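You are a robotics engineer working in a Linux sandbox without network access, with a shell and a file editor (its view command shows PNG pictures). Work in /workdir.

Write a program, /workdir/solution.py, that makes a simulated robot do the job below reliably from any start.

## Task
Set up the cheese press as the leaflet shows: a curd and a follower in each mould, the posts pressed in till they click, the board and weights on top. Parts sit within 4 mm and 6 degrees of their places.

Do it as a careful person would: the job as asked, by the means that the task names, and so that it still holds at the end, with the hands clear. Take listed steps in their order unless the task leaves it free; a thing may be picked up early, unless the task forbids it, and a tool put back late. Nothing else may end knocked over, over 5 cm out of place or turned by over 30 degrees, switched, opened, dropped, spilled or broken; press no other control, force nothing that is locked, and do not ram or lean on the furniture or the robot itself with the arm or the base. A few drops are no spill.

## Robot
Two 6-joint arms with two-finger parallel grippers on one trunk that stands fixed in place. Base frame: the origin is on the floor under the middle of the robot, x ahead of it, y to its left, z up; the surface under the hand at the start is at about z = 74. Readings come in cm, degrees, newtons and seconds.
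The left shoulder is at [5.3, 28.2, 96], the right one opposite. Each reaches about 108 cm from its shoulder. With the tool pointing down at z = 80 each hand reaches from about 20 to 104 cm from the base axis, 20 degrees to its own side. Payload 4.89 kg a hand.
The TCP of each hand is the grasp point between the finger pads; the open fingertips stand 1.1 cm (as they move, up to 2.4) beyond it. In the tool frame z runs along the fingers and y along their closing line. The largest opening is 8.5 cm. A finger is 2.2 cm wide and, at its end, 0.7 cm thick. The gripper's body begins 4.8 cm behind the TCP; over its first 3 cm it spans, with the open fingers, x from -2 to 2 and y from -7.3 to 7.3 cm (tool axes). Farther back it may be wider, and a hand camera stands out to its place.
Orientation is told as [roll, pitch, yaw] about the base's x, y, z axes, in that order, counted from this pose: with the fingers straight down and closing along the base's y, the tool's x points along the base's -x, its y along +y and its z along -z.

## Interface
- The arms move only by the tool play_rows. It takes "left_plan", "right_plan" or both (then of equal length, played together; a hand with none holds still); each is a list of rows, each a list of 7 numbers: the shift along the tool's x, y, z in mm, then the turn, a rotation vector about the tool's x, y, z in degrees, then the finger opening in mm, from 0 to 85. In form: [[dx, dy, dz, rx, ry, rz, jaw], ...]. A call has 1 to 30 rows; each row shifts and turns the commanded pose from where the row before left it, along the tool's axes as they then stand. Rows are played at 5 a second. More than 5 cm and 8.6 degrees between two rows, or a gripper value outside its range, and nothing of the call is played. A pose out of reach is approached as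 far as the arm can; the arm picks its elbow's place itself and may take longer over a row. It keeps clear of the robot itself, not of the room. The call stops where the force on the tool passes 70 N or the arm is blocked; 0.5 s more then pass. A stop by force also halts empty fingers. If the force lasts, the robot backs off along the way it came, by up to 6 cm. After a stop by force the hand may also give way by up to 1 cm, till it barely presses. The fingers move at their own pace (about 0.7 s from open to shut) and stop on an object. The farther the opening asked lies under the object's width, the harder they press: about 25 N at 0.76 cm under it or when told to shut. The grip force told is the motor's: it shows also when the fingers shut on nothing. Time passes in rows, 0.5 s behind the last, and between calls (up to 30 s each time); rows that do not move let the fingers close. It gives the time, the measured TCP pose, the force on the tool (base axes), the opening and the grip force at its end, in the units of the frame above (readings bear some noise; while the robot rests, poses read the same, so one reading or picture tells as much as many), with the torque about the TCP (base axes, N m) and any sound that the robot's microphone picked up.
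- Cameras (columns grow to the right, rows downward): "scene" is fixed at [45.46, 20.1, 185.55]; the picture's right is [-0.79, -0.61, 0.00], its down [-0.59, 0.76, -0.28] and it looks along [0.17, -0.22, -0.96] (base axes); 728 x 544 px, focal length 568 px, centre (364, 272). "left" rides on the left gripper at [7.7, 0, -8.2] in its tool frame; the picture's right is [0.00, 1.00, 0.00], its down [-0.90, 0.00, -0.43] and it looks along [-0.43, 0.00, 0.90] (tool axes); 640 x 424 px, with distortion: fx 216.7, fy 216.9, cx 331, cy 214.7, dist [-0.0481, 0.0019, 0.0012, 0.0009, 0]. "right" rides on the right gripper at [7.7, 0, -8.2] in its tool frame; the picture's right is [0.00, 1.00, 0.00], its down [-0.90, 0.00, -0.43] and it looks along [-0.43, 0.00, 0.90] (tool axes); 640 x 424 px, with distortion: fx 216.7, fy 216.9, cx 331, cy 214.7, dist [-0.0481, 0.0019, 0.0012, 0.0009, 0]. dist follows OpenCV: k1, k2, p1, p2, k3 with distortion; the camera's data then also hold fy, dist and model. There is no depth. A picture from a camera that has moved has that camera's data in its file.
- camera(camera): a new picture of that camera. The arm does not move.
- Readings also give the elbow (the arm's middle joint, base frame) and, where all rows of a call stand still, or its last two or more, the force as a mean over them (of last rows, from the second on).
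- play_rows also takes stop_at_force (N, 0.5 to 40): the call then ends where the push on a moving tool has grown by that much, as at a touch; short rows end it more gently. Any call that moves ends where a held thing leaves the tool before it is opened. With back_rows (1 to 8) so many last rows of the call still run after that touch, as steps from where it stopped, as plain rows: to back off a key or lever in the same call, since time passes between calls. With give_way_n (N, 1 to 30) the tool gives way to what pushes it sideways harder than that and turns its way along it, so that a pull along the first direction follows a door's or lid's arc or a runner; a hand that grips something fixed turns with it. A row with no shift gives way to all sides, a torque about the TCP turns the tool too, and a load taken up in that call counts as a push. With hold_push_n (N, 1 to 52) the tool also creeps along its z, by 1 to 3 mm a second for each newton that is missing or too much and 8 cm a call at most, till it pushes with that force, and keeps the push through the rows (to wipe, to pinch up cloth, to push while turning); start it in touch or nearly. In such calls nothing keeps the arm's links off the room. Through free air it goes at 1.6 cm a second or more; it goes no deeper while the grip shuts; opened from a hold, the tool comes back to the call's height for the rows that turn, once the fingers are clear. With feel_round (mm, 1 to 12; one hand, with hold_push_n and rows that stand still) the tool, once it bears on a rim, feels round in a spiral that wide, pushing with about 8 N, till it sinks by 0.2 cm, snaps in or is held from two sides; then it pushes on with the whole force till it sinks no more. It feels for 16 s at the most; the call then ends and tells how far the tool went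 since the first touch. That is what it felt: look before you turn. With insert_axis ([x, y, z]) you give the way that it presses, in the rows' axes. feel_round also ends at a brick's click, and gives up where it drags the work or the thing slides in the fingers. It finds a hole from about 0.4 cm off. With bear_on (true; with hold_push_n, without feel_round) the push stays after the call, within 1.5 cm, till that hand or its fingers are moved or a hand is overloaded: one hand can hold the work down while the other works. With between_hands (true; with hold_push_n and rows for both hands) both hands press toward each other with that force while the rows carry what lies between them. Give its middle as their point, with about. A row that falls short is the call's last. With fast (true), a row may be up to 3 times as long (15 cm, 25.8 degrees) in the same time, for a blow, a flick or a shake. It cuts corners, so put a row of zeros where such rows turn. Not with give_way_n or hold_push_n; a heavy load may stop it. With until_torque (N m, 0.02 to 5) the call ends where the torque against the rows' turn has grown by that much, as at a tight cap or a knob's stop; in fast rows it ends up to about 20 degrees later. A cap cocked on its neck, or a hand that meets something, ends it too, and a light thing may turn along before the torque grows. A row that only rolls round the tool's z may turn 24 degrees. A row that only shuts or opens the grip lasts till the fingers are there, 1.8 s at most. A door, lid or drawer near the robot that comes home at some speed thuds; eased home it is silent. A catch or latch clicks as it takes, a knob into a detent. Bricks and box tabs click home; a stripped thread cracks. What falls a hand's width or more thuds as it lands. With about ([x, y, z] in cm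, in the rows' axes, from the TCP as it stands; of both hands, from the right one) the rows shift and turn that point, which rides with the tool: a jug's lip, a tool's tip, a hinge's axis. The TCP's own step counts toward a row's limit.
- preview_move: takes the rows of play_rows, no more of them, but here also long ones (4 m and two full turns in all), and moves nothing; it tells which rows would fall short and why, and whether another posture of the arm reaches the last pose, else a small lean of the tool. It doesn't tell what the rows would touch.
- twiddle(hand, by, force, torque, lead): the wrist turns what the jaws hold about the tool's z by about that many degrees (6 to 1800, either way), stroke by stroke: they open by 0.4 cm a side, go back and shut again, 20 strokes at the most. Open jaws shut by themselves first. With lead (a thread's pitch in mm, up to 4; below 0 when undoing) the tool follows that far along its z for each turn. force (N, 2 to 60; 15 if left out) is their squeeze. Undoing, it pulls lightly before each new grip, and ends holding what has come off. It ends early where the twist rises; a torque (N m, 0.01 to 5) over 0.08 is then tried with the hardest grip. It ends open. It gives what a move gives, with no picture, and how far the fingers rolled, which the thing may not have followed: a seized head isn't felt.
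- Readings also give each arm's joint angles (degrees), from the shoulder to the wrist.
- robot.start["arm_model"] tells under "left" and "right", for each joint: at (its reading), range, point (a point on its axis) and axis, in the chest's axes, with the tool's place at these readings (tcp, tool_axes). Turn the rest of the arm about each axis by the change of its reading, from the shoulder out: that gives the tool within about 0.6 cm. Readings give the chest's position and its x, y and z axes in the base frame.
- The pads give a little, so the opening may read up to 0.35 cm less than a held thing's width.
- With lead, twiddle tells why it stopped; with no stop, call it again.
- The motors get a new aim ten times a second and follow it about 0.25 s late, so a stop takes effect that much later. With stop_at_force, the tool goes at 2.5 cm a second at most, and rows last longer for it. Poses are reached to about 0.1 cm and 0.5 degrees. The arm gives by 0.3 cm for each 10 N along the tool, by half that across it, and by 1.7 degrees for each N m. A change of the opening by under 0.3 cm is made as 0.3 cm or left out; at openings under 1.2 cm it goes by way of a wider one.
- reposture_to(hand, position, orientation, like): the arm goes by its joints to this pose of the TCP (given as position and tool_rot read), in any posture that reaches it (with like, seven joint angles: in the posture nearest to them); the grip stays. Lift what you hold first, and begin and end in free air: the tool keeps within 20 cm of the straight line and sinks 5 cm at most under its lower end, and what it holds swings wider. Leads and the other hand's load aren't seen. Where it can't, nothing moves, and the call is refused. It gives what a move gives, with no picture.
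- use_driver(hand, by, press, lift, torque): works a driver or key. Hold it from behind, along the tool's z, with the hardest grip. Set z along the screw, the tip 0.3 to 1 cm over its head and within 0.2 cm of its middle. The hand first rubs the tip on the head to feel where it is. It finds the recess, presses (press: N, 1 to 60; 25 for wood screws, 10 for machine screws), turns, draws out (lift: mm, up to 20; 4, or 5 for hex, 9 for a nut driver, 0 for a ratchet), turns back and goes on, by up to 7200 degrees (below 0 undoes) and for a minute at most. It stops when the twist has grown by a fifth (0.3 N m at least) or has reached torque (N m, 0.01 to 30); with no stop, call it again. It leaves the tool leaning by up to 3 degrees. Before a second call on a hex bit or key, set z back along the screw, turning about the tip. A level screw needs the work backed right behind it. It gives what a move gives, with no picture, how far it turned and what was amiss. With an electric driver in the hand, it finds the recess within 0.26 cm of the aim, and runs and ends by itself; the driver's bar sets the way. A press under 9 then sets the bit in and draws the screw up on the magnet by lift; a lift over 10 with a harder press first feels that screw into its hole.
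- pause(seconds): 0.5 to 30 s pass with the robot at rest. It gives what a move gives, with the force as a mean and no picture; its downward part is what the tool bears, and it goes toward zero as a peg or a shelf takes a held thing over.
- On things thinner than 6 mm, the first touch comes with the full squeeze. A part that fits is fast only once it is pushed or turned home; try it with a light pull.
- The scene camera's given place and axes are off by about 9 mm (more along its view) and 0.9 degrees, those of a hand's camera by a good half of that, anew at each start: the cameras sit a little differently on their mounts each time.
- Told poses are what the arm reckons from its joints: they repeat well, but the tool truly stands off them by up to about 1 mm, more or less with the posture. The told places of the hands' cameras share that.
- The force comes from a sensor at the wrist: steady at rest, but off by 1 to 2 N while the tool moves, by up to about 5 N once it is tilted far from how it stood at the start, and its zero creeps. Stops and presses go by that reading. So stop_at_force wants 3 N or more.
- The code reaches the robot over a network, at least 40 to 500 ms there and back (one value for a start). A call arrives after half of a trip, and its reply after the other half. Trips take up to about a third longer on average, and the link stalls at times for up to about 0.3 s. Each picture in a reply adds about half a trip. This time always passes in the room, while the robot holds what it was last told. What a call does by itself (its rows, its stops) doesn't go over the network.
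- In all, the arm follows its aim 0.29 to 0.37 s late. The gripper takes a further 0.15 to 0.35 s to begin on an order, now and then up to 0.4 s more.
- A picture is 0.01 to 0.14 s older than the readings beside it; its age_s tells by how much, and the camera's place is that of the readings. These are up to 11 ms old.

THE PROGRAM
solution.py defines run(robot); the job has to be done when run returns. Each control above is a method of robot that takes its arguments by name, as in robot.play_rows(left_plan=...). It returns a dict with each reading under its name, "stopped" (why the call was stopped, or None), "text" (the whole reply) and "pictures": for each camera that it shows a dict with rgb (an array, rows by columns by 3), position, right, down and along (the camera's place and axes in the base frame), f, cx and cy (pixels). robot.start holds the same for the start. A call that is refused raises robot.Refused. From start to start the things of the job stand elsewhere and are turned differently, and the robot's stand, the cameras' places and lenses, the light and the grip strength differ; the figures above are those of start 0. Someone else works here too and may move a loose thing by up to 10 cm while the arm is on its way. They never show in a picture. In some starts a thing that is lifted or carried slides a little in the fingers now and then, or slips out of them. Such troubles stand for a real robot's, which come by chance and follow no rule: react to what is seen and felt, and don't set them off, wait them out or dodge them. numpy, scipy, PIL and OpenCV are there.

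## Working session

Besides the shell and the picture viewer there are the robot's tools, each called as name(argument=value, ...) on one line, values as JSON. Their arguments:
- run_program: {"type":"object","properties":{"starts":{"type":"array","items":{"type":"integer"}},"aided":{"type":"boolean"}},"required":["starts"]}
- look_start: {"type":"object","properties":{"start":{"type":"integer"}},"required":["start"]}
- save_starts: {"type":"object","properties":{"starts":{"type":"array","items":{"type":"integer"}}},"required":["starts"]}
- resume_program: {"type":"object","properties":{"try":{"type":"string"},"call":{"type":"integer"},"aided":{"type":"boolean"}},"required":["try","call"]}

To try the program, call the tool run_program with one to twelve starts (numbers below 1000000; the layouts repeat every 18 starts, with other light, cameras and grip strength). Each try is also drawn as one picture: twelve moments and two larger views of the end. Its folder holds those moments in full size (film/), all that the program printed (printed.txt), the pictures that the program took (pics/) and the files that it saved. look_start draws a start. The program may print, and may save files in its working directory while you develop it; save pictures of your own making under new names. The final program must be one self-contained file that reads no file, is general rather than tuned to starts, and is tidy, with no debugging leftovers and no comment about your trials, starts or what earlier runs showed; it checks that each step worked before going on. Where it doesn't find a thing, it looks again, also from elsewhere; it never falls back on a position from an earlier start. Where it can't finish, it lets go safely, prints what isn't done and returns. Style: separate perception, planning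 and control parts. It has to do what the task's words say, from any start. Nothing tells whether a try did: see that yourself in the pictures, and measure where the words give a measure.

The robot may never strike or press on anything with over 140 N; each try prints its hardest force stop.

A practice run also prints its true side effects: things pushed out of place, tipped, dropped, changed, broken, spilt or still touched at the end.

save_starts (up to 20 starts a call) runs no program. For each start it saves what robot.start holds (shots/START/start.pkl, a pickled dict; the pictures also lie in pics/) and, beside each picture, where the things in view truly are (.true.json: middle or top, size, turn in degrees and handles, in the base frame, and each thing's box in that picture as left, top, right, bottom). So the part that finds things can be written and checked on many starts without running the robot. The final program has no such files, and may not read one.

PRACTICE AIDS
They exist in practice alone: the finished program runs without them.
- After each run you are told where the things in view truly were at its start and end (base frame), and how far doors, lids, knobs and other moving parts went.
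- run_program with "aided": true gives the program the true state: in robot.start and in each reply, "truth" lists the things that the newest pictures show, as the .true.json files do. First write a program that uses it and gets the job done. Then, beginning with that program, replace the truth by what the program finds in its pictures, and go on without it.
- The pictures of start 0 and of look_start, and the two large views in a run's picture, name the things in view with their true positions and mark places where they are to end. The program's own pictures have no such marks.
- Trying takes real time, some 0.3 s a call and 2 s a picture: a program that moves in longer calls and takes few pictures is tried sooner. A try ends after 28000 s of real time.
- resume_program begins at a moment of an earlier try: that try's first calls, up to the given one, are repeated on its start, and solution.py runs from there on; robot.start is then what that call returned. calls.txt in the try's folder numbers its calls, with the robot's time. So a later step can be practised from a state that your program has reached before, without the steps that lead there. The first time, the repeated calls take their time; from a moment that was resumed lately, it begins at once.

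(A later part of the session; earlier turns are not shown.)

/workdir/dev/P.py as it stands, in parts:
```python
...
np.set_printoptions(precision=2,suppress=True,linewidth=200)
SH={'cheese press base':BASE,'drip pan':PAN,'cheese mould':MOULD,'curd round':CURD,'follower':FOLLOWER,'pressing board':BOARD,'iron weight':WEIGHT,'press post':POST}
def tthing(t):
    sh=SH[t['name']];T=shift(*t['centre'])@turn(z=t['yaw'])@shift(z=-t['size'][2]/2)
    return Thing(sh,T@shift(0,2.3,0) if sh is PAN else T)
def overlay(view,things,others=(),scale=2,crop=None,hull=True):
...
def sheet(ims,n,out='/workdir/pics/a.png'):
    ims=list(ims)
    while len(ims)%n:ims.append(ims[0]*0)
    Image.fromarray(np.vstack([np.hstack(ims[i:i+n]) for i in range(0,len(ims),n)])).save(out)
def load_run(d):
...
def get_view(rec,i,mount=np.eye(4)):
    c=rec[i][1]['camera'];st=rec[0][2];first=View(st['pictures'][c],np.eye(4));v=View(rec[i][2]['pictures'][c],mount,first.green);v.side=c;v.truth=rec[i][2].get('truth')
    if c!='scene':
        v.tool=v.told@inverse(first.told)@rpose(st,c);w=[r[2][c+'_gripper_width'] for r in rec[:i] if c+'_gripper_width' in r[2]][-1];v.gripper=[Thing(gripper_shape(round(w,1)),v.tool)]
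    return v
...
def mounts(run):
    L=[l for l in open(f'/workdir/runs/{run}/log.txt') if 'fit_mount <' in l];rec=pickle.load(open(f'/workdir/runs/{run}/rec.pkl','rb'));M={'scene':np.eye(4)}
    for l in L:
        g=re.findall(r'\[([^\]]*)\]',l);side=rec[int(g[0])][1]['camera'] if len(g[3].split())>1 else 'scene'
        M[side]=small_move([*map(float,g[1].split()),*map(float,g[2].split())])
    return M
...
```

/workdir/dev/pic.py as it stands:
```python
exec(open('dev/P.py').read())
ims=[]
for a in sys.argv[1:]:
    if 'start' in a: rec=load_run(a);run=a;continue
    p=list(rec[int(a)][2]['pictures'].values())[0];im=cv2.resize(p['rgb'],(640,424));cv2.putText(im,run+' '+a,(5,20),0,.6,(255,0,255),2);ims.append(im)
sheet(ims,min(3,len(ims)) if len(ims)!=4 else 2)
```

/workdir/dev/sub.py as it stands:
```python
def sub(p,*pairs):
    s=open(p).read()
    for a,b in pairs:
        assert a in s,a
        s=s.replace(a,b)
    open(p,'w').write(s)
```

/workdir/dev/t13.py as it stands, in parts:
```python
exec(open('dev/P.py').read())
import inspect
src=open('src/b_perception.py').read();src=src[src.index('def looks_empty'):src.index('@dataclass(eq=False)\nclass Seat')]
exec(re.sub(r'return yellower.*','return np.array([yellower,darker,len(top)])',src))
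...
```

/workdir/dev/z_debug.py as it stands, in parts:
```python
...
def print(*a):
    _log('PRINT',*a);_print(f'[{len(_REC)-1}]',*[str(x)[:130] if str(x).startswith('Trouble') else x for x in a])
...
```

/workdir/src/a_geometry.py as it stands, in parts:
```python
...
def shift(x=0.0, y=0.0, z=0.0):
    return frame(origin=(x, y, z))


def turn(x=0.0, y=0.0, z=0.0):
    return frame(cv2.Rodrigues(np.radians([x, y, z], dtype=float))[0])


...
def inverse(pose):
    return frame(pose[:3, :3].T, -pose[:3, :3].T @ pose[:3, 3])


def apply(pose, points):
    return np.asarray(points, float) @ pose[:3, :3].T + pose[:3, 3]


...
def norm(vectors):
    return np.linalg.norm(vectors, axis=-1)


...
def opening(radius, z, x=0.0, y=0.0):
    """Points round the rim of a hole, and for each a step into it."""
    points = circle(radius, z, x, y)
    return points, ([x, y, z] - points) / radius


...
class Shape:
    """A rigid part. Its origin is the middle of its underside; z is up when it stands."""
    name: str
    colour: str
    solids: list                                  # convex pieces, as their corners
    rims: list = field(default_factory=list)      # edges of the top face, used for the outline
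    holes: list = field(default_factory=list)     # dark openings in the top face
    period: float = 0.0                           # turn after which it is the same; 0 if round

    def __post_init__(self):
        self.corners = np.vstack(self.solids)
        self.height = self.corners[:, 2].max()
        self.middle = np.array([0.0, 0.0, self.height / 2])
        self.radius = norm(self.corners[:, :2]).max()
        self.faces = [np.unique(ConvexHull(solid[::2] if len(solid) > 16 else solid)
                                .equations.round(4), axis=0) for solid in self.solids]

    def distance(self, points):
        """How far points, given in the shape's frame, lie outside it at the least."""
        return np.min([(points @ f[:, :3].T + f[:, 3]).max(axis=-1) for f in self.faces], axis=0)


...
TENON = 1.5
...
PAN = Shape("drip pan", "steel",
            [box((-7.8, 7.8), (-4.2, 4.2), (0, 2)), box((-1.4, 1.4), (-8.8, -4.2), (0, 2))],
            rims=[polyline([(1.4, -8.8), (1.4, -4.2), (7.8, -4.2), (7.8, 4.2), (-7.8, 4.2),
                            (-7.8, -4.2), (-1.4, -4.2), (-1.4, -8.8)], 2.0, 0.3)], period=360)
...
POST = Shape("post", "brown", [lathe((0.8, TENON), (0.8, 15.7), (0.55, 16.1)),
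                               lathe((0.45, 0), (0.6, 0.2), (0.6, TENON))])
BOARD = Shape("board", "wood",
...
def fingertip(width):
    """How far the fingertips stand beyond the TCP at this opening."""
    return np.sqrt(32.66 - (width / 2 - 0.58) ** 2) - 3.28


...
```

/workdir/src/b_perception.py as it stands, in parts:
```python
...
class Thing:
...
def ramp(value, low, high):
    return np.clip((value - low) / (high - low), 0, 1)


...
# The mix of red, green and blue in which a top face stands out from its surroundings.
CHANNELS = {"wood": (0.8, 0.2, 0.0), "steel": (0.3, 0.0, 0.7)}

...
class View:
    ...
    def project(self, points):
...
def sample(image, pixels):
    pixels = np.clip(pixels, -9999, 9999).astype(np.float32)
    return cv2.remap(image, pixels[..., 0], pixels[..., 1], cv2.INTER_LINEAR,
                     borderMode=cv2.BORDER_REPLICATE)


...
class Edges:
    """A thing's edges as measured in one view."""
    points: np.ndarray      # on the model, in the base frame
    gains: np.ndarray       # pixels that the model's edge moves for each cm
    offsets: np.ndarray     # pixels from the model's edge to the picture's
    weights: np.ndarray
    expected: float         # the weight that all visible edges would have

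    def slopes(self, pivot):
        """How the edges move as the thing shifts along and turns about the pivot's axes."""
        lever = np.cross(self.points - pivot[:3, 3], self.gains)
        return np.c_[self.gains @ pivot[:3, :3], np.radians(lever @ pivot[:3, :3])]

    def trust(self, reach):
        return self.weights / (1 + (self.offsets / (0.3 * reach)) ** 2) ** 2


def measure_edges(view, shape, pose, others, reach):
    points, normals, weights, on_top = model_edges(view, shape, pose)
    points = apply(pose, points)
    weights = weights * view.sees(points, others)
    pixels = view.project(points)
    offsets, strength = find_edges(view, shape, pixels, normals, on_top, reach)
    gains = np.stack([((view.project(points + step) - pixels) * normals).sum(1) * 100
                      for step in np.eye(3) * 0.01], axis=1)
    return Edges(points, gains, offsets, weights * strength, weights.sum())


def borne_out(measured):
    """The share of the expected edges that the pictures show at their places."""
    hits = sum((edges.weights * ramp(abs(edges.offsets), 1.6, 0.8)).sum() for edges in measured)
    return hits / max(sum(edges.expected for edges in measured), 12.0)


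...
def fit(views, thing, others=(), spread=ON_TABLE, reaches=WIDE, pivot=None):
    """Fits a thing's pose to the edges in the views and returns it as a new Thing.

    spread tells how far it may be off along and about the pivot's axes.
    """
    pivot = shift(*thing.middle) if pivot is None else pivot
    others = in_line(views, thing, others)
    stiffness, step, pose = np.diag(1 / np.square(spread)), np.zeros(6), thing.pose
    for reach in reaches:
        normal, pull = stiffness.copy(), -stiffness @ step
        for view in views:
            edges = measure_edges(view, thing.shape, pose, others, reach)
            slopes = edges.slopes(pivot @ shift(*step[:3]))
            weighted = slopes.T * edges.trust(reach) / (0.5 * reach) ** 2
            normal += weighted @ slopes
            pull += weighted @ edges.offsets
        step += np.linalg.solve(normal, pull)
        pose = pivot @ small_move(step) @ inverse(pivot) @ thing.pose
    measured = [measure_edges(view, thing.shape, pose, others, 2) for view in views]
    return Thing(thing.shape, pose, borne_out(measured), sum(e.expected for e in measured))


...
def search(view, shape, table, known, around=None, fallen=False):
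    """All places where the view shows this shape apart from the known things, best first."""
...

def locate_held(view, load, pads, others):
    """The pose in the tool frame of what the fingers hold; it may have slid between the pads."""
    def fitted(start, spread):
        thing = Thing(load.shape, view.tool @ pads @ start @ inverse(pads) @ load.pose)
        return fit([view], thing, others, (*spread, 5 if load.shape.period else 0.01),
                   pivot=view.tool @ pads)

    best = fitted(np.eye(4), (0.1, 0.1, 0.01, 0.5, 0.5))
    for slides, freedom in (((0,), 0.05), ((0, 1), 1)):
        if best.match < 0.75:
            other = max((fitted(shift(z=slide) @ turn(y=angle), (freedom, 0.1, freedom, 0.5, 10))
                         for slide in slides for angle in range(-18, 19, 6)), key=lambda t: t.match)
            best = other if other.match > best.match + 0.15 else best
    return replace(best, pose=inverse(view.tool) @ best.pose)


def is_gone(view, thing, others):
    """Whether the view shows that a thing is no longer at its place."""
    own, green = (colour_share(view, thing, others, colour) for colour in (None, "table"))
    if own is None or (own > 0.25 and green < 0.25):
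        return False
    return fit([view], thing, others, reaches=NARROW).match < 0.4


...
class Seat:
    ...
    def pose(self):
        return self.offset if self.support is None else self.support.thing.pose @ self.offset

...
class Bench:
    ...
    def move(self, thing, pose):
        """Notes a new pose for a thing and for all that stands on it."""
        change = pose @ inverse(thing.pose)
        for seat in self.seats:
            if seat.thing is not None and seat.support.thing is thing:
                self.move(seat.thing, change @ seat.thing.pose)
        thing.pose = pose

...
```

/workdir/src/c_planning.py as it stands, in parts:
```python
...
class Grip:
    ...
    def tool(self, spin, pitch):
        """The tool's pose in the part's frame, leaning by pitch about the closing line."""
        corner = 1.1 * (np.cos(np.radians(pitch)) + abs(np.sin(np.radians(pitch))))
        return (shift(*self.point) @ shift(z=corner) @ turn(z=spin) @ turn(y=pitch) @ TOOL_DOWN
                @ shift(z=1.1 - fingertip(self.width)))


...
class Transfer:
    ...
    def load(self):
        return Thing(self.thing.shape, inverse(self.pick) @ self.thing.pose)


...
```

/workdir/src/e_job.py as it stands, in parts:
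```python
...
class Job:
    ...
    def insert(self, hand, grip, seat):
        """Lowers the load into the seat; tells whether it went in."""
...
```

```bash
cd /workdir && ./lg 007_start6 266 286 "is_gone\|refit"; echo; ./lg 007_start14 134 147 "is_gone\|refit"; echo; ./lg 007_start6 58 64;  ./lg 007_start7 315 321; for r in 1 6 7 14; do grep -h locate_held runs/007_start$r/log.txt | python -c "
import sys,re,numpy as np
for l in sys.stdin:
    g=re.findall(r'\[([^\]]*)\]',l);s,r=[np.array(x.split(),float) for x in g[-2:]]
    if np.linalg.norm(s)>.35 or np.linalg.norm(r)>2 or float(re.search(r' m(\d\.\d+)',l)[1])<.6:print('$r',re.sub(' +',' ',l.strip()))
"; done
```

```text
[266] l fill/pick/feel_down 12 t 500.2 [93.96,27.88,90.43] [0.0,-10.4,-10.9] F [-1.1,-0.3,2.0] w 3.4 0.0 
[267] locate < observe post m0.97 at [94.3 27.82 83.15] h90.9 t0.0 ERR [0.1 -0.18 0.05] tilt 0
[268] l adjust/move_to 2 t 501.6 [94.05,27.88,90.5] [0.0,-10.4,-10.9] F [-1.1,-0.3,1.7] w 3.4 0.1 
[269] l pick/grasp/open_to 2 t 503.3 [94.05,27.88,90.51] [0.0,-10.4,-10.9] F [-1.2,-0.4,1.7] w 1.55 43.4 
[270] l rise/move_to 7 t 505.4 [94.03,27.88,92.52] [0.0,-10.4,-10.9] F [-0.8,-0.5,1.0] w 1.55 42.9 
[271] l put/travel 24 t 511.1 [75.41,-5.41,96.96] [-0.2,-10.2,-20.9] F [-0.7,-0.1,1.5] w 1.55 42.6 
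[272] locate_held < aim post m0.77 at [75.64 -5.58 89.57] h80.8 t0.3 ERR [0.04 -0.18 0.17] tilt 0 shift [-0.03 -0.04 0.] rot [0. -0.01 -0.]
[273] l adjust/move_to 2 t 512.5 [75.43,-5.28,96.93] [-0.2,-10.2,-20.9] F [-1.0,-0.2,1.5] w 1.55 42.8 
[274] l insert/line_up/feel_down 9 t 515.0 [75.45,-5.3,92.93] [-0.2,-10.2,-20.9] F [-1.3,-0.2,1.7] w 1.55 43.2 
[275] locate_held < aim post m0.88 at [75.82 -5.55 84.43] h80.8 t0.3 ERR [0.22 -0.25 -0.97] tilt 0 shift [0.04 -0.01 1.14] rot [-0.01 0.02 0.]
[276] l adjust/move_to 4 t 517.1 [75.23,-5.3,94.03] [-0.2,-10.2,-20.9] F [-0.7,-0.5,0.8] w 1.55 42.1 
[277] l insert/sink_to/feel_down 8 t 519.3 [75.22,-5.24,92.6] [-0.2,-10.2,-20.9] F [-0.9,-0.3,2.7] w 1.55 42.9 STOP forcehe commanded pose now li
[278] l insert/sink_to/feel_down 3 t 520.5 [75.22,-5.24,92.6] [-0.2,-10.2,-20.9] F [-0.8,-0.4,2.8] w 1.55 42.4 STOP forcehe commanded pose now li
[279] l put/insert/rub 20 t 525.3 [75.24,-5.26,92.6] [-0.1,-10.3,-20.9] F [-0.8,0.1,4.4] w 1.55 42.6 
[280] l insert/sink_to/feel_down 3 t 526.5 [75.25,-5.24,92.6] [-0.2,-10.2,-20.9] F [-0.6,-0.3,2.0] w 1.55 42.7 STOP forcehe commanded pose now li
[281] l put/insert/rub 20 t 531.2 [75.27,-5.29,92.59] [-0.3,-10.6,-20.9] F [-0.1,-1.0,5.1] w 1.55 42.8 
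[282] l insert/sink_to/feel_down 3 t 532.5 [75.26,-5.28,92.6] [-0.2,-10.3,-20.9] F [-0.7,-0.5,2.3] w 1.55 43.0 STOP forcehe commanded pose now li
[283] l put/insert/rub 20 t 537.3 [75.3,-5.23,92.59] [-0.1,-10.6,-20.9] F [0.2,-0.4,3.8] w 1.55 42.6 
[284] l insert/sink_to/feel_down 3 t 538.6 [75.25,-5.22,92.59] [-0.1,-10.7,-20.9] F [-1.0,-0.5,2.0] w 1.55 42.9 STOP forcehe commanded pose now li
[285] l rise/move_to 4 t 540.1 [75.2,-5.23,94.04] [-0.3,-10.2,-21.4] F [-0.8,-0.2,0.3] w 1.55 42.7 
[286] locate_held < aim post m0.83 at [75.52 -5.51 85.53] h80.3 t0.7 ERR [0.32 -0.21 -0.97] tilt 2 shift [0.1 -0.06 -0.02] rot [0.26 0.32 -0.]

[134] r fill/put/open_to 2 t 252.4 [91.61,-15.31,86.38] [0.4,1.0,8.3] F [-0.6,0.4,0.0] w 5.84 0.0 
[135] r check/travel 4 t 254.0 [91.58,-15.31,88.45] [0.4,1.0,8.3] F [0.6,0.1,0.2] w 5.84 0.1 
[136] looks_empty < inspect False
[136] plan_transfer < choose right cost 1.0 lean 10 10 yaw 0 6 grip 4.9
[137] r pick/travel/open_to 2 t 256.0 [91.58,-15.31,88.44] [0.4,1.0,8.3] F [0.6,-0.2,-0.1] w 7.57 0.2 
[138] r pick/travel 11 t 259.0 [79.42,-43.89,83.25] [-0.3,-9.6,0.9] F [-0.6,-0.1,0.3] w 7.52 0.0 
[139] locate < observe curd m1.00 at [79.45 -44. 76.] h-0.2 t0.0 ERR [0.05 0. 0.] tilt 0
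[139] plan_transfer < pick right cost 1.0 lean 10 10 yaw -0 6 grip 4.9
[140] r pick/travel 2 t 260.6 [79.26,-44.04,83.16] [0.3,-10.1,-0.6] F [-0.1,-0.4,-0.1] w 7.52 0.0 
[141] r fill/pick/feel_down 10 t 263.4 [79.34,-43.97,78.4] [0.3,-10.1,-0.6] F [-1.4,-0.6,-0.3] w 7.52 0.1 
[142] locate < observe curd m0.98 at [79.47 -43.97 76.] h-2.4 t0.0 ERR [0.07 0.03 0.] tilt 0
[143] r adjust/move_to 2 t 264.8 [79.19,-44.02,78.42] [0.3,-10.1,-0.6] F [-1.1,-0.8,-0.1] w 7.52 0.1 
[144] r pick/grasp/open_to 2 t 267.0 [79.19,-43.99,78.31] [0.3,-10.1,-0.6] F [-0.8,-0.3,-0.4] w 4.44 2.4 STOP stopped in row 2 (right hand): the held thing left the tool;
[144] PRINT Trouble: a move was stopped in row 2 (right hand): the held thing left the tool; the commanded pose is now the measured one.
[145] r rise/move_to 6 t 269.0 [79.19,-44.0,83.29] [0.3,-10.1,-0.6] F [-0.6,-0.4,-0.6] w 4.44 1.6 
[146] r park/travel 17 t 273.3 [32.0,-63.03,106.06] [-0.1,0.1,0.1] F [0.2,0.8,-0.9] w 4.44 1.3 
[147] fit < follow_base base m1.00 at [90.77 -11.41 75.8] h-83.0 t0.0 ERR [-0.03 0.09 -0.] tilt 0 dyaw 0.0
[147] search < add_missing curd: 
[147] search < add_missing curd: 

[58] r adjust/move_to 2 t 123.3 [85.57,-24.57,80.24] [0.0,-10.1,-2.0] F [-0.2,-0.6,-0.2] w 7.84 0.0 
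[59] r pick/grasp/open_to 2 t 125.7 [85.57,-24.58,80.26] [0.0,-10.1,-2.0] F [-0.5,-0.5,-0.1] w 6.01 41.0 
[60] r rise/move_to 7 t 127.8 [85.56,-24.59,82.26] [0.0,-10.1,-2.0] F [-0.3,-0.6,-1.4] w 6.01 41.2 
[61] r put/travel 18 t 130.7 [83.46,-7.64,87.72] [-0.4,-9.9,11.1] F [0.2,-0.6,-1.0] w 5.4 0.0 STOP stopped in row 11 (right hand): the held thing left the tool; the comma
[61] PRINT Trouble: a move was stopped in row 11 (right hand): the held thing left the tool; the commanded pose is now the measured one.
[62] r rise/move_to 6 t 132.7 [83.42,-7.64,92.69] [-0.2,-10.0,11.1] F [0.1,-0.6,-0.9] w 5.4 0.0 
[63] r park/travel 21 t 137.7 [31.97,-62.87,106.26] [-0.3,0.1,0.0] F [-0.1,0.3,-0.6] w 5.4 0.1 
[64] fit < follow_base base m1.00 at [81.17 3.94 75.8] h-96.2 t0.0 ERR [0.07 0.04 -0.] tilt 0 dyaw -0.2
[64] search < add_missing mould: mould m0.77 at [83.48 -13.74 77.3] h0.5 t0.0 ERR [0.08 0.06 -0.] tilt 0
[64] plan_transfer < choose right cost 1.8 lean 20 20 yaw 15 24 grip 6.0
[64] plan_transfer < choose right cost 0.9 lean 10 10 yaw 16 24 grip 6.0
[315] l adjust/move_to 2 t 624.3 [44.01,36.37,76.57] [0.0,0.2,-0.7] F [0.3,-0.6,0.0] w 7.52 0.1 
[316] l pick/grasp/open_to 2 t 626.9 [43.99,36.39,76.58] [0.0,0.2,-0.7] F [-1.7,-0.8,4.1] w 5.48 28.4 
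[317] l rise/move_to 7 t 629.2 [43.95,36.36,78.52] [0.0,0.2,-0.7] F [0.1,-0.5,-4.8] w 5.48 29.0 
[318] l put/travel 23 t 633.0 [57.99,16.67,92.56] [0.2,0.4,-3.8] F [0.6,-0.7,-0.1] w 0.0 12.1 STOP stopped in row 14 (left hand): the held thing left the tool; the comman
[318] PRINT Trouble: a move was stopped in row 14 (left hand): the held thing left the tool; the commanded pose is now the measured one.
[319] l rise/move_to 6 t 635.1 [57.98,16.67,97.55] [0.1,0.4,-3.7] F [0.3,-0.6,-0.5] w 0.0 22.8 
[320] l park/travel 15 t 639.1 [32.1,63.01,106.08] [0.1,0.2,-0.3] F [0.4,-1.0,0.0] w 0.0 23.3 
[321] fit < follow_base base m1.00 at [64.51 -0.12 75.8] h173.4 t0.0 ERR [0.01 -0.02 0.] tilt 0 dyaw -0.6
[321] search < add_missing weight: weight m0.92 at [56.15 18.25 75.35] h0.8 t0.0 ERR [0.05 -0.05 0.05] tilt 0 | weight m0.20 at [42.92 -19.32 75.35] h0.2 t0.0 ERR [-21.38
[321] plan_transfer < choose left cost 0.2 lean 0 0 yaw -1 -6 grip 5.5
[321] plan_transfer < choose left cost 0.2 lean 0 0 yaw -14 -6 grip 5.5
1 [120] locate_held < aim curd m0.72 at [73.36 -6.26 87.8 ] h10.5 t0.7 ERR [ 0.16 0.04 -0.1 ] tilt 0 shift [-0.03 0.01 0.7 ] rot [-0.01 -0.96 -0. ]
1 [234] locate_held < aim post m0.86 at [70.01 7.71 84.66] h129.2 t1.3 ERR [ 0.11 -0.09 -0.94] tilt 0 shift [-0.28 -0.01 0.93] rot [-0.01 -1.54 0. ]
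6 [75] locate_held < aim mould m0.94 at [81.64 7.82 83.57] h11.7 t0.3 ERR [ 0.04 0.12 -0.03] tilt 0 shift [0.21 0.06 1.25] rot [-0.2 -0.14 0.01]
6 [115] locate_held < aim curd m0.56 at [81.52 7.71 88.48] h8.5 t0.3 ERR [ 0.12 0.01 -0.02] tilt 0 shift [-0. 0. 0.] rot [-0.01 0.05 -0. ]
6 [137] locate_held < aim curd m0.57 at [80.78 0.03 86.5 ] h10.0 t0.4 ERR [0.08 0.03 0. ] tilt 0 shift [-0.01 -0.03 0. ] rot [ 0.03 -0.03 -0. ]
6 [275] locate_held < aim post m0.88 at [75.82 -5.55 84.43] h80.8 t0.3 ERR [ 0.22 -0.25 -0.97] tilt 0 shift [ 0.04 -0.01 1.14] rot [-0.01 0.02 0. ]
7 [280] locate_held < aim board m0.98 at [64.54 -0.26 95.3 ] h173.6 t0.6 ERR [0.04 0.04 0. ] tilt 0 dyaw -0.4 shift [-0.01 -0.15 1.35] rot [0.2 0.06 0.08]
14 [41] locate_held < aim drip pan m0.93 at [ 96.4 -42.97 81.99] h0.3 t0.2 ERR [ 0. 0.03 -0.11] tilt 1 dyaw 0.3 shift [ 0.11 -0. 0.43] rot [-0.08 -0.02 -0.32]
14 [60] locate_held < aim drip pan m0.88 at [ 88.49 -11.65 82.13] h-82.5 t4.9 ERR [0.09 0.15 0.03] tilt 4 dyaw 0.5 shift [0.12 0.07 0.58] rot [ 0.05 5.01 -0.36]
14 [121] locate_held < aim curd m0.77 at [ 91.17 -15.29 88.52] h6.2 t5.8 ERR [-0.03 0.01 -0.08] tilt 1 shift [-0.17 -0.04 0.11] rot [ 0.01 -5.63 0. ]
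14 [124] locate_held < aim curd m0.99 at [ 91.75 -15.28 84.94] h6.2 t6.8 ERR [ 0.55 0.12 -0.56] tilt 4 shift [-0.68 -0.06 1.59] rot [ 0.05 -6.71 -0. ]
14 [126] locate_held < aim curd m0.81 at [ 90.6 -15.37 87.34] h6.2 t8.4 ERR [-0.2 0.03 0.24] tilt 9 shift [ 0.91 0.02 -0.79] rot [-0.06 8.34 -0.01]
14 [129] locate_held < aim curd m0.76 at [ 91.33 -15.32 86.3 ] h6.2 t6.9 ERR [-0.07 -0.02 -0. ] tilt 1 shift [-0.37 0. 0.19] rot [ 0.01 -6.87 0. ]
```

```bash
cd /workdir && python - <<'E'
import sys;sys.path.insert(0,'dev')
from sub import sub
E
python dev/pic.py 007_start1 231 234 007_start6 275 007_start14 121 124 129; ./lg 007_start14 115 133 "is_gone\|refit" | cut -c1-140
```

```text
[115] r fill/pick/feel_down 8 t 225.2 [68.42,-30.04,79.32] [-0.2,-10.6,0.6] F [-0.5,-0.3,0.6] w 7.52 0.1 
[116] locate < observe curd m1.00 at [68.62 -30.05 76.86] h-1.6 t0.9 ERR [0.02 0.05 0.06] tilt 0
[117] r adjust/move_to 2 t 226.6 [68.44,-30.03,79.2] [-0.2,-10.6,0.6] F [-0.8,-0.6,0.3] w 7.52 0.1 
[118] r pick/grasp/open_to 2 t 228.2 [68.37,-30.12,79.24] [-0.2,-10.6,0.6] F [-1.4,0.2,0.6] w 4.53 2.1 
[119] r rise/move_to 7 t 230.3 [68.37,-30.06,81.19] [-0.2,-10.6,0.6] F [-0.8,0.0,-0.8] w 4.53 2.0 
[120] r put/travel 17 t 234.6 [90.96,-15.34,90.94] [-0.1,-9.9,8.4] F [-0.5,-0.5,-0.9] w 4.53 1.5 
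[121] locate_held < aim curd m0.77 at [91.17 -15.29 88.52] h6.2 t5.8 ERR [-0.03 0.01 -0.08] tilt 1 shift [-0.17 -0.04 0.11] rot [0.01 -5.63 
[122] r adjust/move_to 4 t 236.6 [91.23,-15.34,90.95] [0.1,-4.1,8.4] F [-0.7,0.1,-1.2] w 4.44 1.7 
[123] r insert/line_up/feel_down 4 t 238.2 [91.23,-15.37,88.97] [0.1,-4.1,8.4] F [-0.9,0.1,-0.7] w 4.44 2.2 
[124] locate_held < aim curd m0.99 at [91.75 -15.28 84.94] h6.2 t6.8 ERR [0.55 0.12 -0.56] tilt 4 shift [-0.68 -0.06 1.59] rot [0.05 -6.71 -
[125] r adjust/move_to 4 t 240.4 [91.17,-15.31,90.57] [0.3,2.7,8.4] F [0.4,0.0,-0.7] w 4.44 1.5 
[126] locate_held < aim curd m0.81 at [90.6 -15.37 87.34] h6.2 t8.4 ERR [-0.2 0.03 0.24] tilt 9 shift [0.91 0.02 -0.79] rot [-0.06 8.34 -0.0
[127] r adjust/move_to 5 t 242.6 [91.2,-15.33,90.64] [-0.3,-5.7,8.4] F [-0.2,-0.3,-0.9] w 4.44 1.8 
[128] r insert/line_up/feel_down 2 t 243.8 [91.24,-15.3,89.75] [-0.3,-5.7,8.4] F [-0.9,-0.2,-1.2] w 4.44 1.8 
[129] locate_held < aim curd m0.76 at [91.33 -15.32 86.3] h6.2 t6.9 ERR [-0.07 -0.02 -0.] tilt 1 shift [-0.37 0. 0.19] rot [0.01 -6.87 0.]
[130] r adjust/move_to 4 t 245.9 [91.5,-15.24,89.93] [0.4,1.0,8.3] F [0.0,0.8,-0.9] w 4.44 1.8 
[131] locate_held < aim curd m0.72 at [91.18 -15.26 86.46] h6.2 t0.4 ERR [-0.12 0.04 -0.04] tilt 6 shift [-0.02 0.01 -0.] rot [-0.01 -0.01 0
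[132] r adjust/move_to 2 t 247.6 [91.57,-15.31,89.92] [0.4,1.0,8.3] F [-0.3,0.4,-0.1] w 4.44 1.8 
[133] r put/insert/feel_down 12 t 250.8 [91.61,-15.3,86.38] [0.4,1.0,8.4] F [-0.4,0.2,-1.2] w 4.44 2.1 
```

View /workdir/pics/a.png

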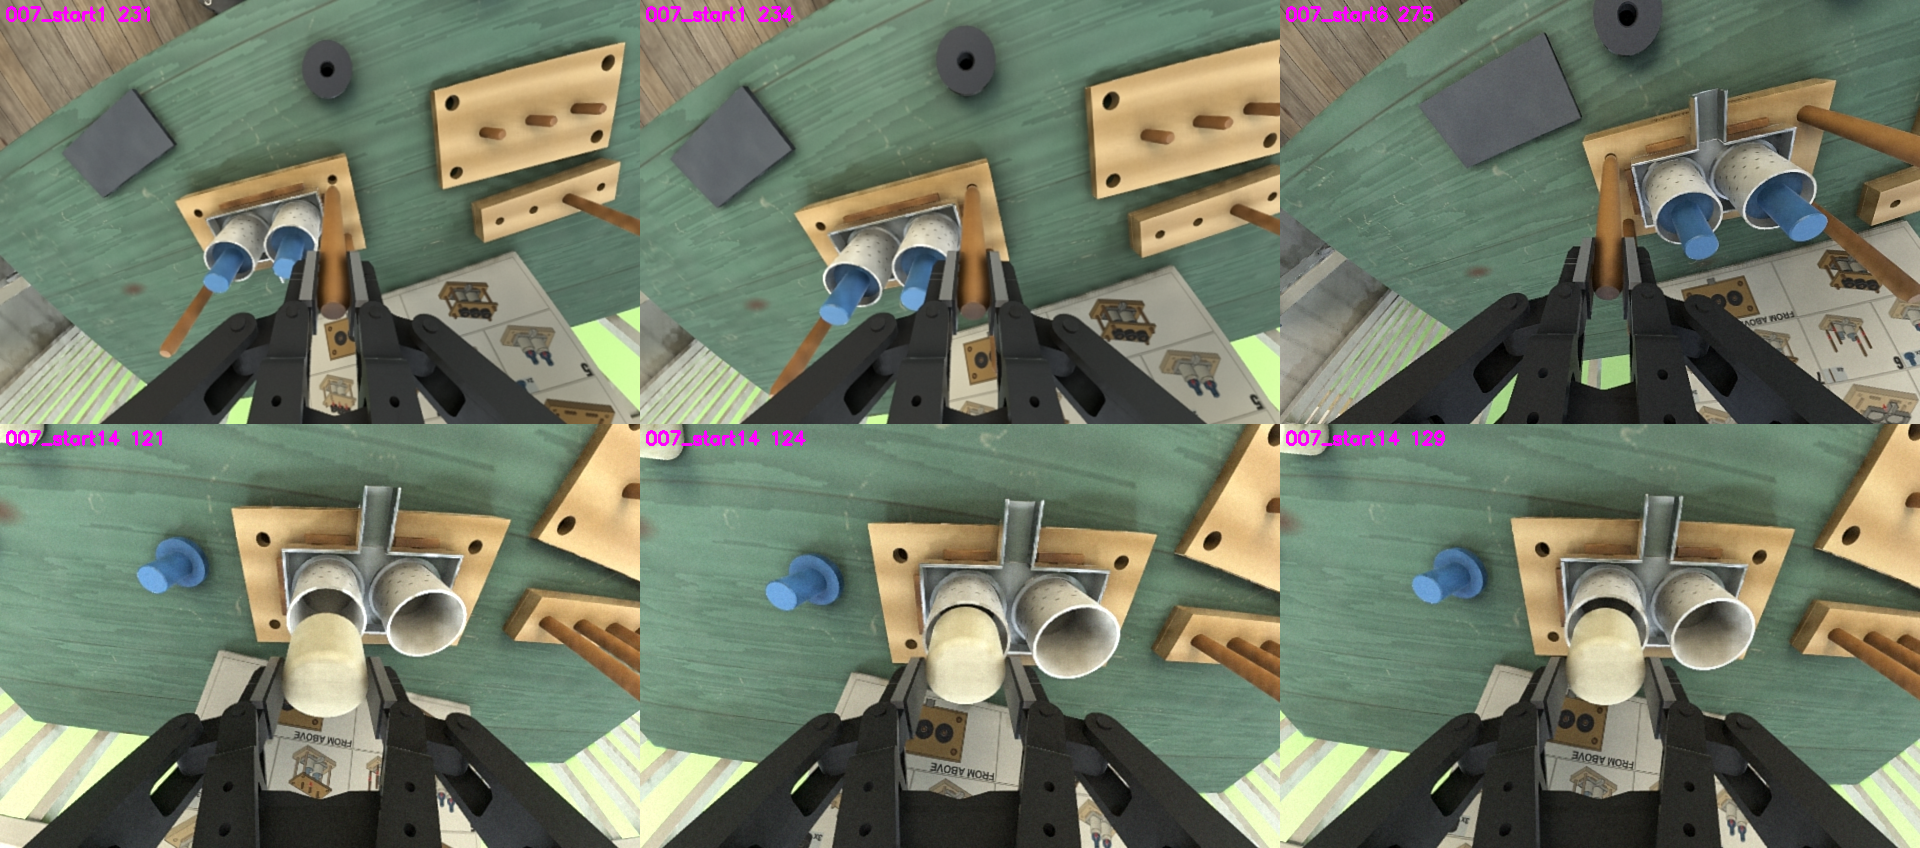

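```bash
cd /workdir && python - <<'E'
import sys;sys.path.insert(0,'dev')
from sub import sub
def cut(p,a,b,new):
    s=open(p).read();i=s.index(a);j=s.index(b,i) if b else len(s);open(p,'w').write(s[:i]+new+s[j:])
P='src/b_perception.py'
cut(P,'def locate_held','def is_gone','''def slide_in_fingers(view, thing, others):
    """How far a held thing has sunk, judged by those of its edges that this would move."""
    def merit(depth):
        edges = measure_edges(view, thing.shape, shift(z=-depth) @ thing.pose, others, 2)
        telling = np.minimum(abs(edges.gains[:, 2]), 10) ** 2
        return (telling @ edges.hits) / max(telling @ edges.visible, 1e-6)
    depths = np.arange(-0.2, 2.2, 0.07)
    return depths[np.argmax([merit(depth) + 0.2 * (abs(depth) < 0.2) for depth in depths])]


def locate_held(view, load, pads, others):
    """The pose in the tool frame of what the fingers hold; it may have slid between the pads."""
    def fitted(angle, freedom):
        pivot = view.tool @ pads
        thing = Thing(load.shape, pivot @ turn(y=angle) @ inverse(pads) @ load.pose)
        depth = slide_in_fingers(view, thing, others)
        thing.pose = shift(z=-depth * (depth > 0.2)) @ thing.pose
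        spread = (0.1, 0.1, 0.1 if depth > 0.2 else 0.01, 0.5, freedom, 5 * bool(load.shape.period))
        return fit([view], thing, others, np.maximum(spread, 0.01), pivot=pivot)

    best = fitted(0, 5 if load.shape is PAN else 0.5)
    if best.match < (0.8 if load.shape is PAN else 0.5):
        swung = max((fitted(angle, 5) for angle in range(-24, 25, 4)), key=lambda t: t.match)
        best = swung if swung.match > best.match + 0.15 else best
    return replace(best, pose=inverse(view.tool) @ best.pose)


''')
sub(P,('''    weights: np.ndarray
    expected: float         # the weight that all visible edges would have
''','''    visible: np.ndarray     # the weight that each point would have if its edge were plain
    weights: np.ndarray

    @property
    def hits(self):
        return self.weights * ramp(abs(self.offsets), 1.6, 0.8)
'''),
('weights * strength, weights.sum())','weights, weights * strength)'),
('''    hits = sum((edges.weights * ramp(abs(edges.offsets), 1.6, 0.8)).sum() for edges in measured)
    return hits / max(sum(edges.expected for edges in measured), 12.0)''','''    hits = sum(edges.hits.sum() for edges in measured)
    return hits / max(sum(edges.visible.sum() for edges in measured), 12.0)'''),
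('sum(e.expected for e in measured)','sum(e.visible.sum() for e in measured)'))
E
cat >> dev/sub.py <<'E'
def cut(p,a,b,new):
    s=open(p).read();i=s.index(a);j=s.index(b,i) if b else len(s);open(p,'w').write(s[:i]+new+s[j:])
E
cat > dev/t14.py <<'E'
exec(open('dev/P.py').read())
# slide estimation: true pose known, pretend that it was thought 0 / 1.1 higher
import collections
R=collections.defaultdict(list);ims=[]
for run in sys.argv[1:]:
    rec=load_run(run);M=mounts(run)
    for l in open(f'runs/{run}/log.txt'):
        if 'locate_held <' not in l:continue
        i=int(l[1:l.index(']')]);v=get_view(rec,i,M[rec[i][1]['camera']]);name=re.search(r'aim (.*?) m\d',l)[1]
        tt=[t for t in v.truth if t['name'] in SH];T=[tthing(t) for t in tt]
        c=[k for k,t in enumerate(T) if t.shape.name==name and norm(t.middle-v.tool[:3,3])<10]
        if not c:continue
        k=min(c,key=lambda k:norm((T[k].middle-v.tool[:3,3])[:2]));t=T.pop(k)
        if tt[k]['tilt']>1:continue
        pads=shift(z=fingertip([r[2][v.side+'_gripper_width'] for r in rec[:i] if v.side+'_gripper_width' in r[2]][-1])-.9)
        for d in(0,1.1):
            f=locate_held(v,Thing(t.shape,inverse(v.tool)@shift(z=d)@t.pose),pads,T);e=(v.tool@f.pose-t.pose)[:3,3]
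            R[name,d].append((norm(e[:2]),abs(e[2]),f.match))
            if abs(e[2])>.3:
                print(run,i,name,d,e,'%.2f'%f.match);ims.append(overlay(v,[t],T,scale=2.4,crop=[330,255,80],hull=False))
for k,x in R.items():x=np.array(x);print(k,len(x),'xy %.2f %.2f z %.2f %.2f m %.2f %.2f'%(x[:,0].mean(),x[:,0].max(),x[:,1].mean(),x[:,1].max(),x[:,2].mean(),x[:,2].min()))
if ims:sheet(ims[:8],4)
E
python dev/t14.py 004_start0 007_start{1,6,7,14} 2>&1 | tail -40
```

```text
007_start6 195 post 0 [-0.04 -0.14 -0.69] 0.86
007_start6 195 post 1.1 [-0.03 -0.15 -0.71] 0.86
007_start6 197 post 1.1 [ 0.01 -0.11 -0.66] 0.89
007_start6 220 post 0 [ 0.14 -0.13 -0.65] 0.89
007_start6 220 post 1.1 [ 0.13 -0.12 -0.62] 0.91
007_start6 223 post 0 [-0.03 -0.15 -0.59] 0.89
007_start6 223 post 1.1 [-0.04 -0.14 -0.55] 0.87
007_start6 246 post 0 [-0.03 -0.1  -0.98] 0.73
007_start6 246 post 1.1 [-0.07 -0.08  0.66] 0.81
007_start6 272 post 0 [ 0.08 -0.23 -0.73] 0.89
007_start6 272 post 1.1 [ 0.07 -0.22 -0.7 ] 0.86
007_start6 275 post 0 [-0.01 -0.17 -0.73] 0.89
007_start6 275 post 1.1 [-0.02 -0.16 -0.7 ] 0.88
007_start6 288 post 0 [-0.09 -0.08 -0.55] 0.90
007_start6 288 post 1.1 [-0.1  -0.07 -0.52] 0.90
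007_start6 290 post 0 [-0.01 -0.09 -0.64] 0.83
007_start6 290 post 1.1 [-0.02 -0.09 -0.61] 0.84
007_start7 203 post 0 [-0.04 -0.06 -1.17] 0.76
007_start7 203 post 1.1 [-0.04 -0.06 -1.1 ] 0.78
007_start7 206 post 1.1 [-0.11 -0.03  1.1 ] 0.72
007_start7 229 post 0 [-0.01 -0.15 -1.4 ] 0.68
007_start7 232 post 0 [ 0.   -0.1  -1.63] 0.72
007_start7 255 post 0 [-0.03 -0.06 -1.33] 0.75
007_start7 255 post 1.1 [-0.01 -0.05 -1.09] 0.61
007_start7 258 post 0 [ 0.03 -0.08 -1.29] 0.89
007_start14 63 drip pan 1.1 [-0.11  0.14 -2.24] 0.87
('drip pan', 0) 11 xy 0.07 0.13 z 0.03 0.06 m 0.94 0.86
('drip pan', 1.1) 11 xy 0.08 0.18 z 0.24 2.24 m 0.92 0.87
('mould', 0) 20 xy 0.08 0.15 z 0.01 0.04 m 0.89 0.77
('mould', 1.1) 20 xy 0.08 0.14 z 0.03 0.08 m 0.90 0.79
('curd', 0) 16 xy 0.08 0.14 z 0.00 0.02 m 0.65 0.56
('curd', 1.1) 16 xy 0.07 0.13 z 0.03 0.09 m 0.65 0.56
('post', 0) 36 xy 0.10 0.24 z 0.60 1.63 m 0.86 0.68
('post', 1.1) 36 xy 0.09 0.23 z 0.52 1.10 m 0.85 0.61
('board', 0) 4 xy 0.07 0.09 z 0.00 0.01 m 0.97 0.95
('board', 1.1) 4 xy 0.07 0.09 z 0.01 0.01 m 0.97 0.95
('weight', 0) 13 xy 0.06 0.11 z 0.01 0.01 m 0.83 0.69
('weight', 1.1) 13 xy 0.05 0.11 z 0.04 0.07 m 0.83 0.69
('follower', 0) 12 xy 0.07 0.13 z 0.00 0.02 m 0.94 0.89
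('follower', 1.1) 12 xy 0.07 0.13 z 0.02 0.07 m 0.94 0.90
```

View /workdir/pics/a.png

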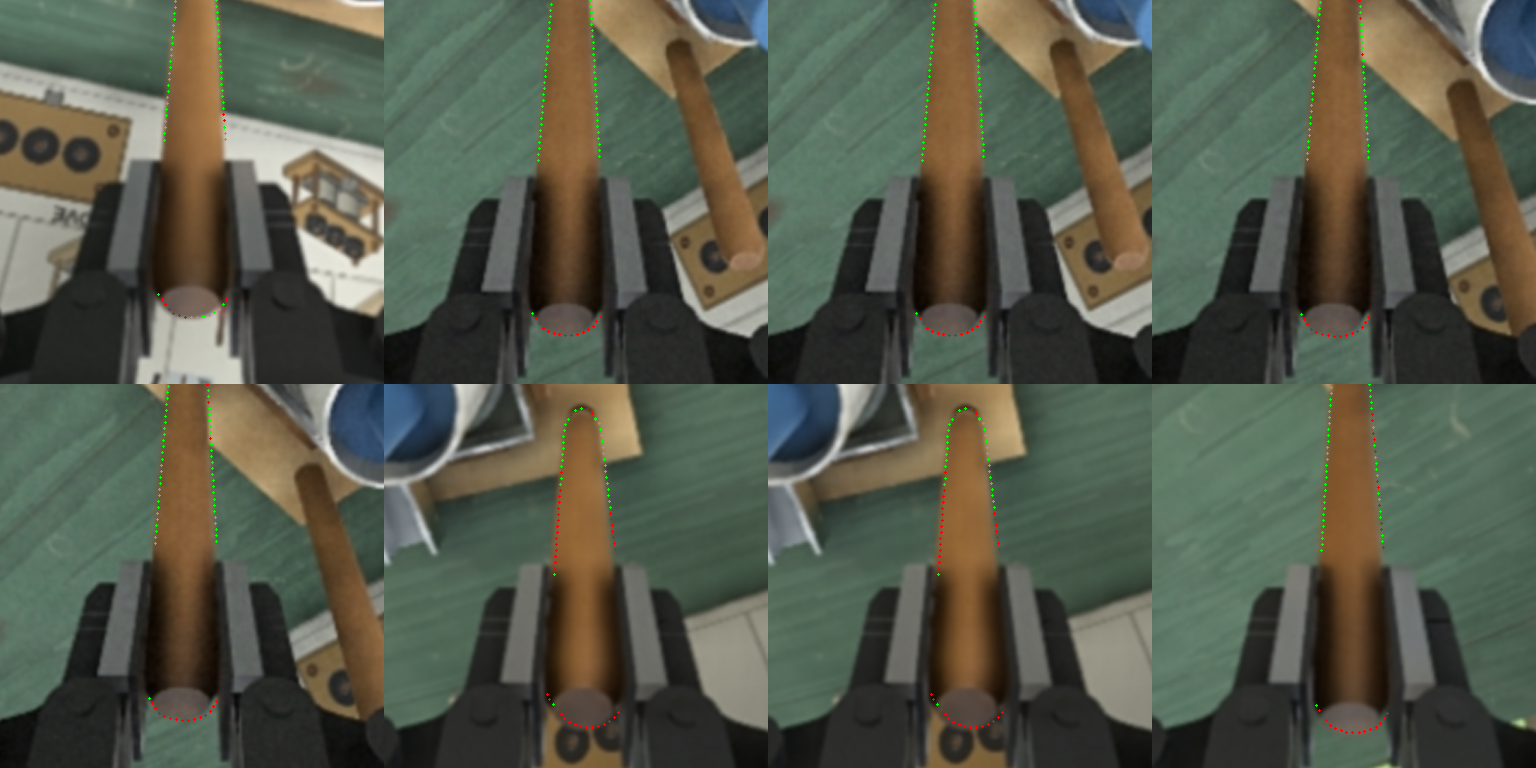

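```bash
cd /workdir && python - <<'E'
import sys;sys.path.insert(0,'dev')
from sub import *
sub('src/a_geometry.py',('''(0.6, 0.2), (0.6, TENON))])''','''(0.6, 0.2), (0.6, TENON))],
             holes=[opening(0.55, 16.1)])'''),("# dark openings in the top face","# openings or pale patches in the top face"))
sub('src/b_perception.py',('"steel": (0.3, 0.0, 0.7)}','"steel": (0.3, 0.0, 0.7), "brown": (0.4, 0.0, -1.0)}'))
E
python dev/t14.py 004_start0 007_start{1,6,7} 2>&1 | grep post | tail -20
```

```text
004_start0 259 post 1.1 [-0.04 -0.08 -0.71] 0.79
007_start1 181 post 1.1 [-0.07 -0.06  1.1 ] 0.50
007_start1 205 post 1.1 [ 0.1  -0.15 -0.63] 0.72
007_start1 208 post 1.1 [ 0.01 -0.1  -0.67] 0.73
007_start1 234 post 1.1 [-0.06 -0.05  1.1 ] 0.48
007_start1 236 post 1.1 [ 0.01 -0.08  1.1 ] 0.48
007_start6 192 post 1.1 [-0.1  -0.11  1.1 ] 0.57
007_start6 195 post 1.1 [-0.13 -0.11  1.09] 0.58
007_start6 220 post 1.1 [ 0.13 -0.12 -0.63] 0.72
007_start6 223 post 0 [-0.06 -0.16 -1.1 ] 0.73
007_start6 223 post 1.1 [-0.04 -0.15 -1.14] 0.77
007_start6 272 post 1.1 [ 0.01 -0.21 -0.94] 0.63
007_start6 275 post 1.1 [-0.   -0.16 -0.74] 0.69
007_start6 288 post 1.1 [-0.03 -0.11 -0.97] 0.70
007_start6 290 post 0 [-0.03 -0.09 -0.63] 0.68
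007_start6 290 post 1.1 [-0.05 -0.09 -0.61] 0.69
007_start7 203 post 1.1 [-0.18 -0.01  1.1 ] 0.57
007_start7 255 post 1.1 [-0.92  0.34 -0.41] 0.59
('post', 0) 36 xy 0.08 0.18 z 0.13 1.56 m 0.74 0.51
('post', 1.1) 36 xy 0.13 0.98 z 0.46 1.14 m 0.71 0.48
```

```bash
cd /workdir && python - <<'E'
import sys;sys.path.insert(0,'dev')
from sub import *
sub('src/a_geometry.py',('''(0.6, 0.2), (0.6, TENON))],
             holes=[opening(0.55, 16.1)])''','''(0.6, 0.2), (0.6, TENON))])'''),("# openings or pale patches in the top face","# dark openings in the top face"))
sub('src/b_perception.py',('"steel": (0.3, 0.0, 0.7), "brown": (0.4, 0.0, -1.0)}','"steel": (0.3, 0.0, 0.7)}'))
E
cat > dev/t15.py <<'E'
exec(open('dev/P.py').read())
np.set_printoptions(precision=1,linewidth=220)
for run in sys.argv[1:]:
    rec=load_run(run);M=mounts(run)
    for l in [l for l in open(f'runs/{run}/log.txt') if 'locate_held < aim post' in l][:8:2]:
        i=int(l[1:l.index(']')]);v=get_view(rec,i,M[rec[i][1]['camera']])
        t=min([tthing(t) for t in v.truth if t['name']=='press post'],key=lambda t:norm((t.middle-v.tool[:3,3])[:2]))
        eye=apply(inverse(t.pose),v.pose[:3,3]);h=np.arange(-2.4,1.3,.2)
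        c=sample(v.colour,v.project(apply(t.pose,[[*(.55*eye[:2]/norm(eye[:2])),16.1+x] for x in h]))[None])[0]
        print(run[-6:],i,c[:,0]-c[:,1])
E
python dev/t15.py 004_start0 007_start{1,6,7}
```

```text
start0 197 [0.9 0.9 0.8 0.8 0.8 0.8 0.8 0.8 0.8 0.8 0.7 0.6 0.5 0.3 0.4 0.3 0.1 0.1 0.1]
start0 227 [0.9 0.9 0.8 0.9 0.8 0.8 0.8 0.9 0.8 0.8 0.8 0.8 0.6 0.5 0.5 0.5 0.4 0.1 0.1]
start0 256 [ 0.9  0.9  0.8  0.8  0.8  0.8  0.8  0.7  0.8  0.7  0.7  0.7  0.4  0.2  0.3  0.2 -0.  -0.   0. ]
start0 287 [0.9 0.9 0.9 0.8 0.8 0.9 0.9 0.8 0.8 0.8 0.8 0.8 0.7 0.4 0.4 0.4 0.4 0.4 0.6]
start1 178 [0.9 0.9 0.9 0.9 0.9 0.9 0.9 0.9 0.8 0.8 0.8 0.8 0.6 0.3 0.3 0.3 0.4 0.5 0.2]
start1 205 [ 0.9  0.9  0.9  0.9  0.8  0.8  0.8  0.8  0.8  0.8  0.7  0.7  0.5  0.2  0.2  0.2  0.   0.  -0. ]
start1 231 [0.9 0.9 0.9 0.9 0.9 0.9 0.9 0.9 0.9 0.9 0.9 0.9 0.7 0.4 0.3 0.3 0.3 0.5 0.8]
start1 236 [1.  1.  0.9 0.9 0.9 0.9 0.9 0.9 0.9 0.9 0.9 0.9 0.8 0.7 0.4 0.3 0.3 0.3 0.1]
start6 192 [0.9 0.9 0.9 0.9 0.9 0.9 0.9 0.9 0.8 0.8 0.8 0.7 0.7 0.3 0.2 0.3 0.4 0.2 0.2]
start6 197 [0.9 0.9 0.9 0.9 0.9 0.9 0.8 0.8 0.8 0.8 0.7 0.7 0.6 0.3 0.2 0.3 0.2 0.2 0.2]
start6 223 [ 0.9  0.9  0.9  0.8  0.8  0.8  0.8  0.8  0.7  0.7  0.7  0.6  0.6  0.3  0.2  0.2  0.1 -0.  -0. ]
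start6 249 [0.9 0.9 0.9 0.9 0.9 0.9 0.9 0.9 0.9 0.9 0.8 0.8 0.7 0.4 0.2 0.2 0.5 0.7 0.4]
start7 177 [0.9 0.9 0.9 0.9 0.9 0.9 0.9 0.9 0.9 0.9 0.9 0.8 0.6 0.5 0.4 0.4 0.4 0.3 0.2]
start7 203 [0.9 0.9 0.9 0.9 0.8 0.8 0.8 0.8 0.8 0.8 0.8 0.8 0.7 0.5 0.4 0.4 0.3 0.3 0.2]
start7 229 [0.9 0.9 0.9 0.9 0.9 0.8 0.8 0.8 0.8 0.8 0.8 0.7 0.4 0.4 0.4 0.4 0.4 0.1 0.1]
start7 255 [0.9 0.9 0.9 0.9 0.9 0.9 0.9 0.9 0.9 0.9 0.8 0.7 0.5 0.4 0.4 0.4 0.4 0.2 0. ]
```

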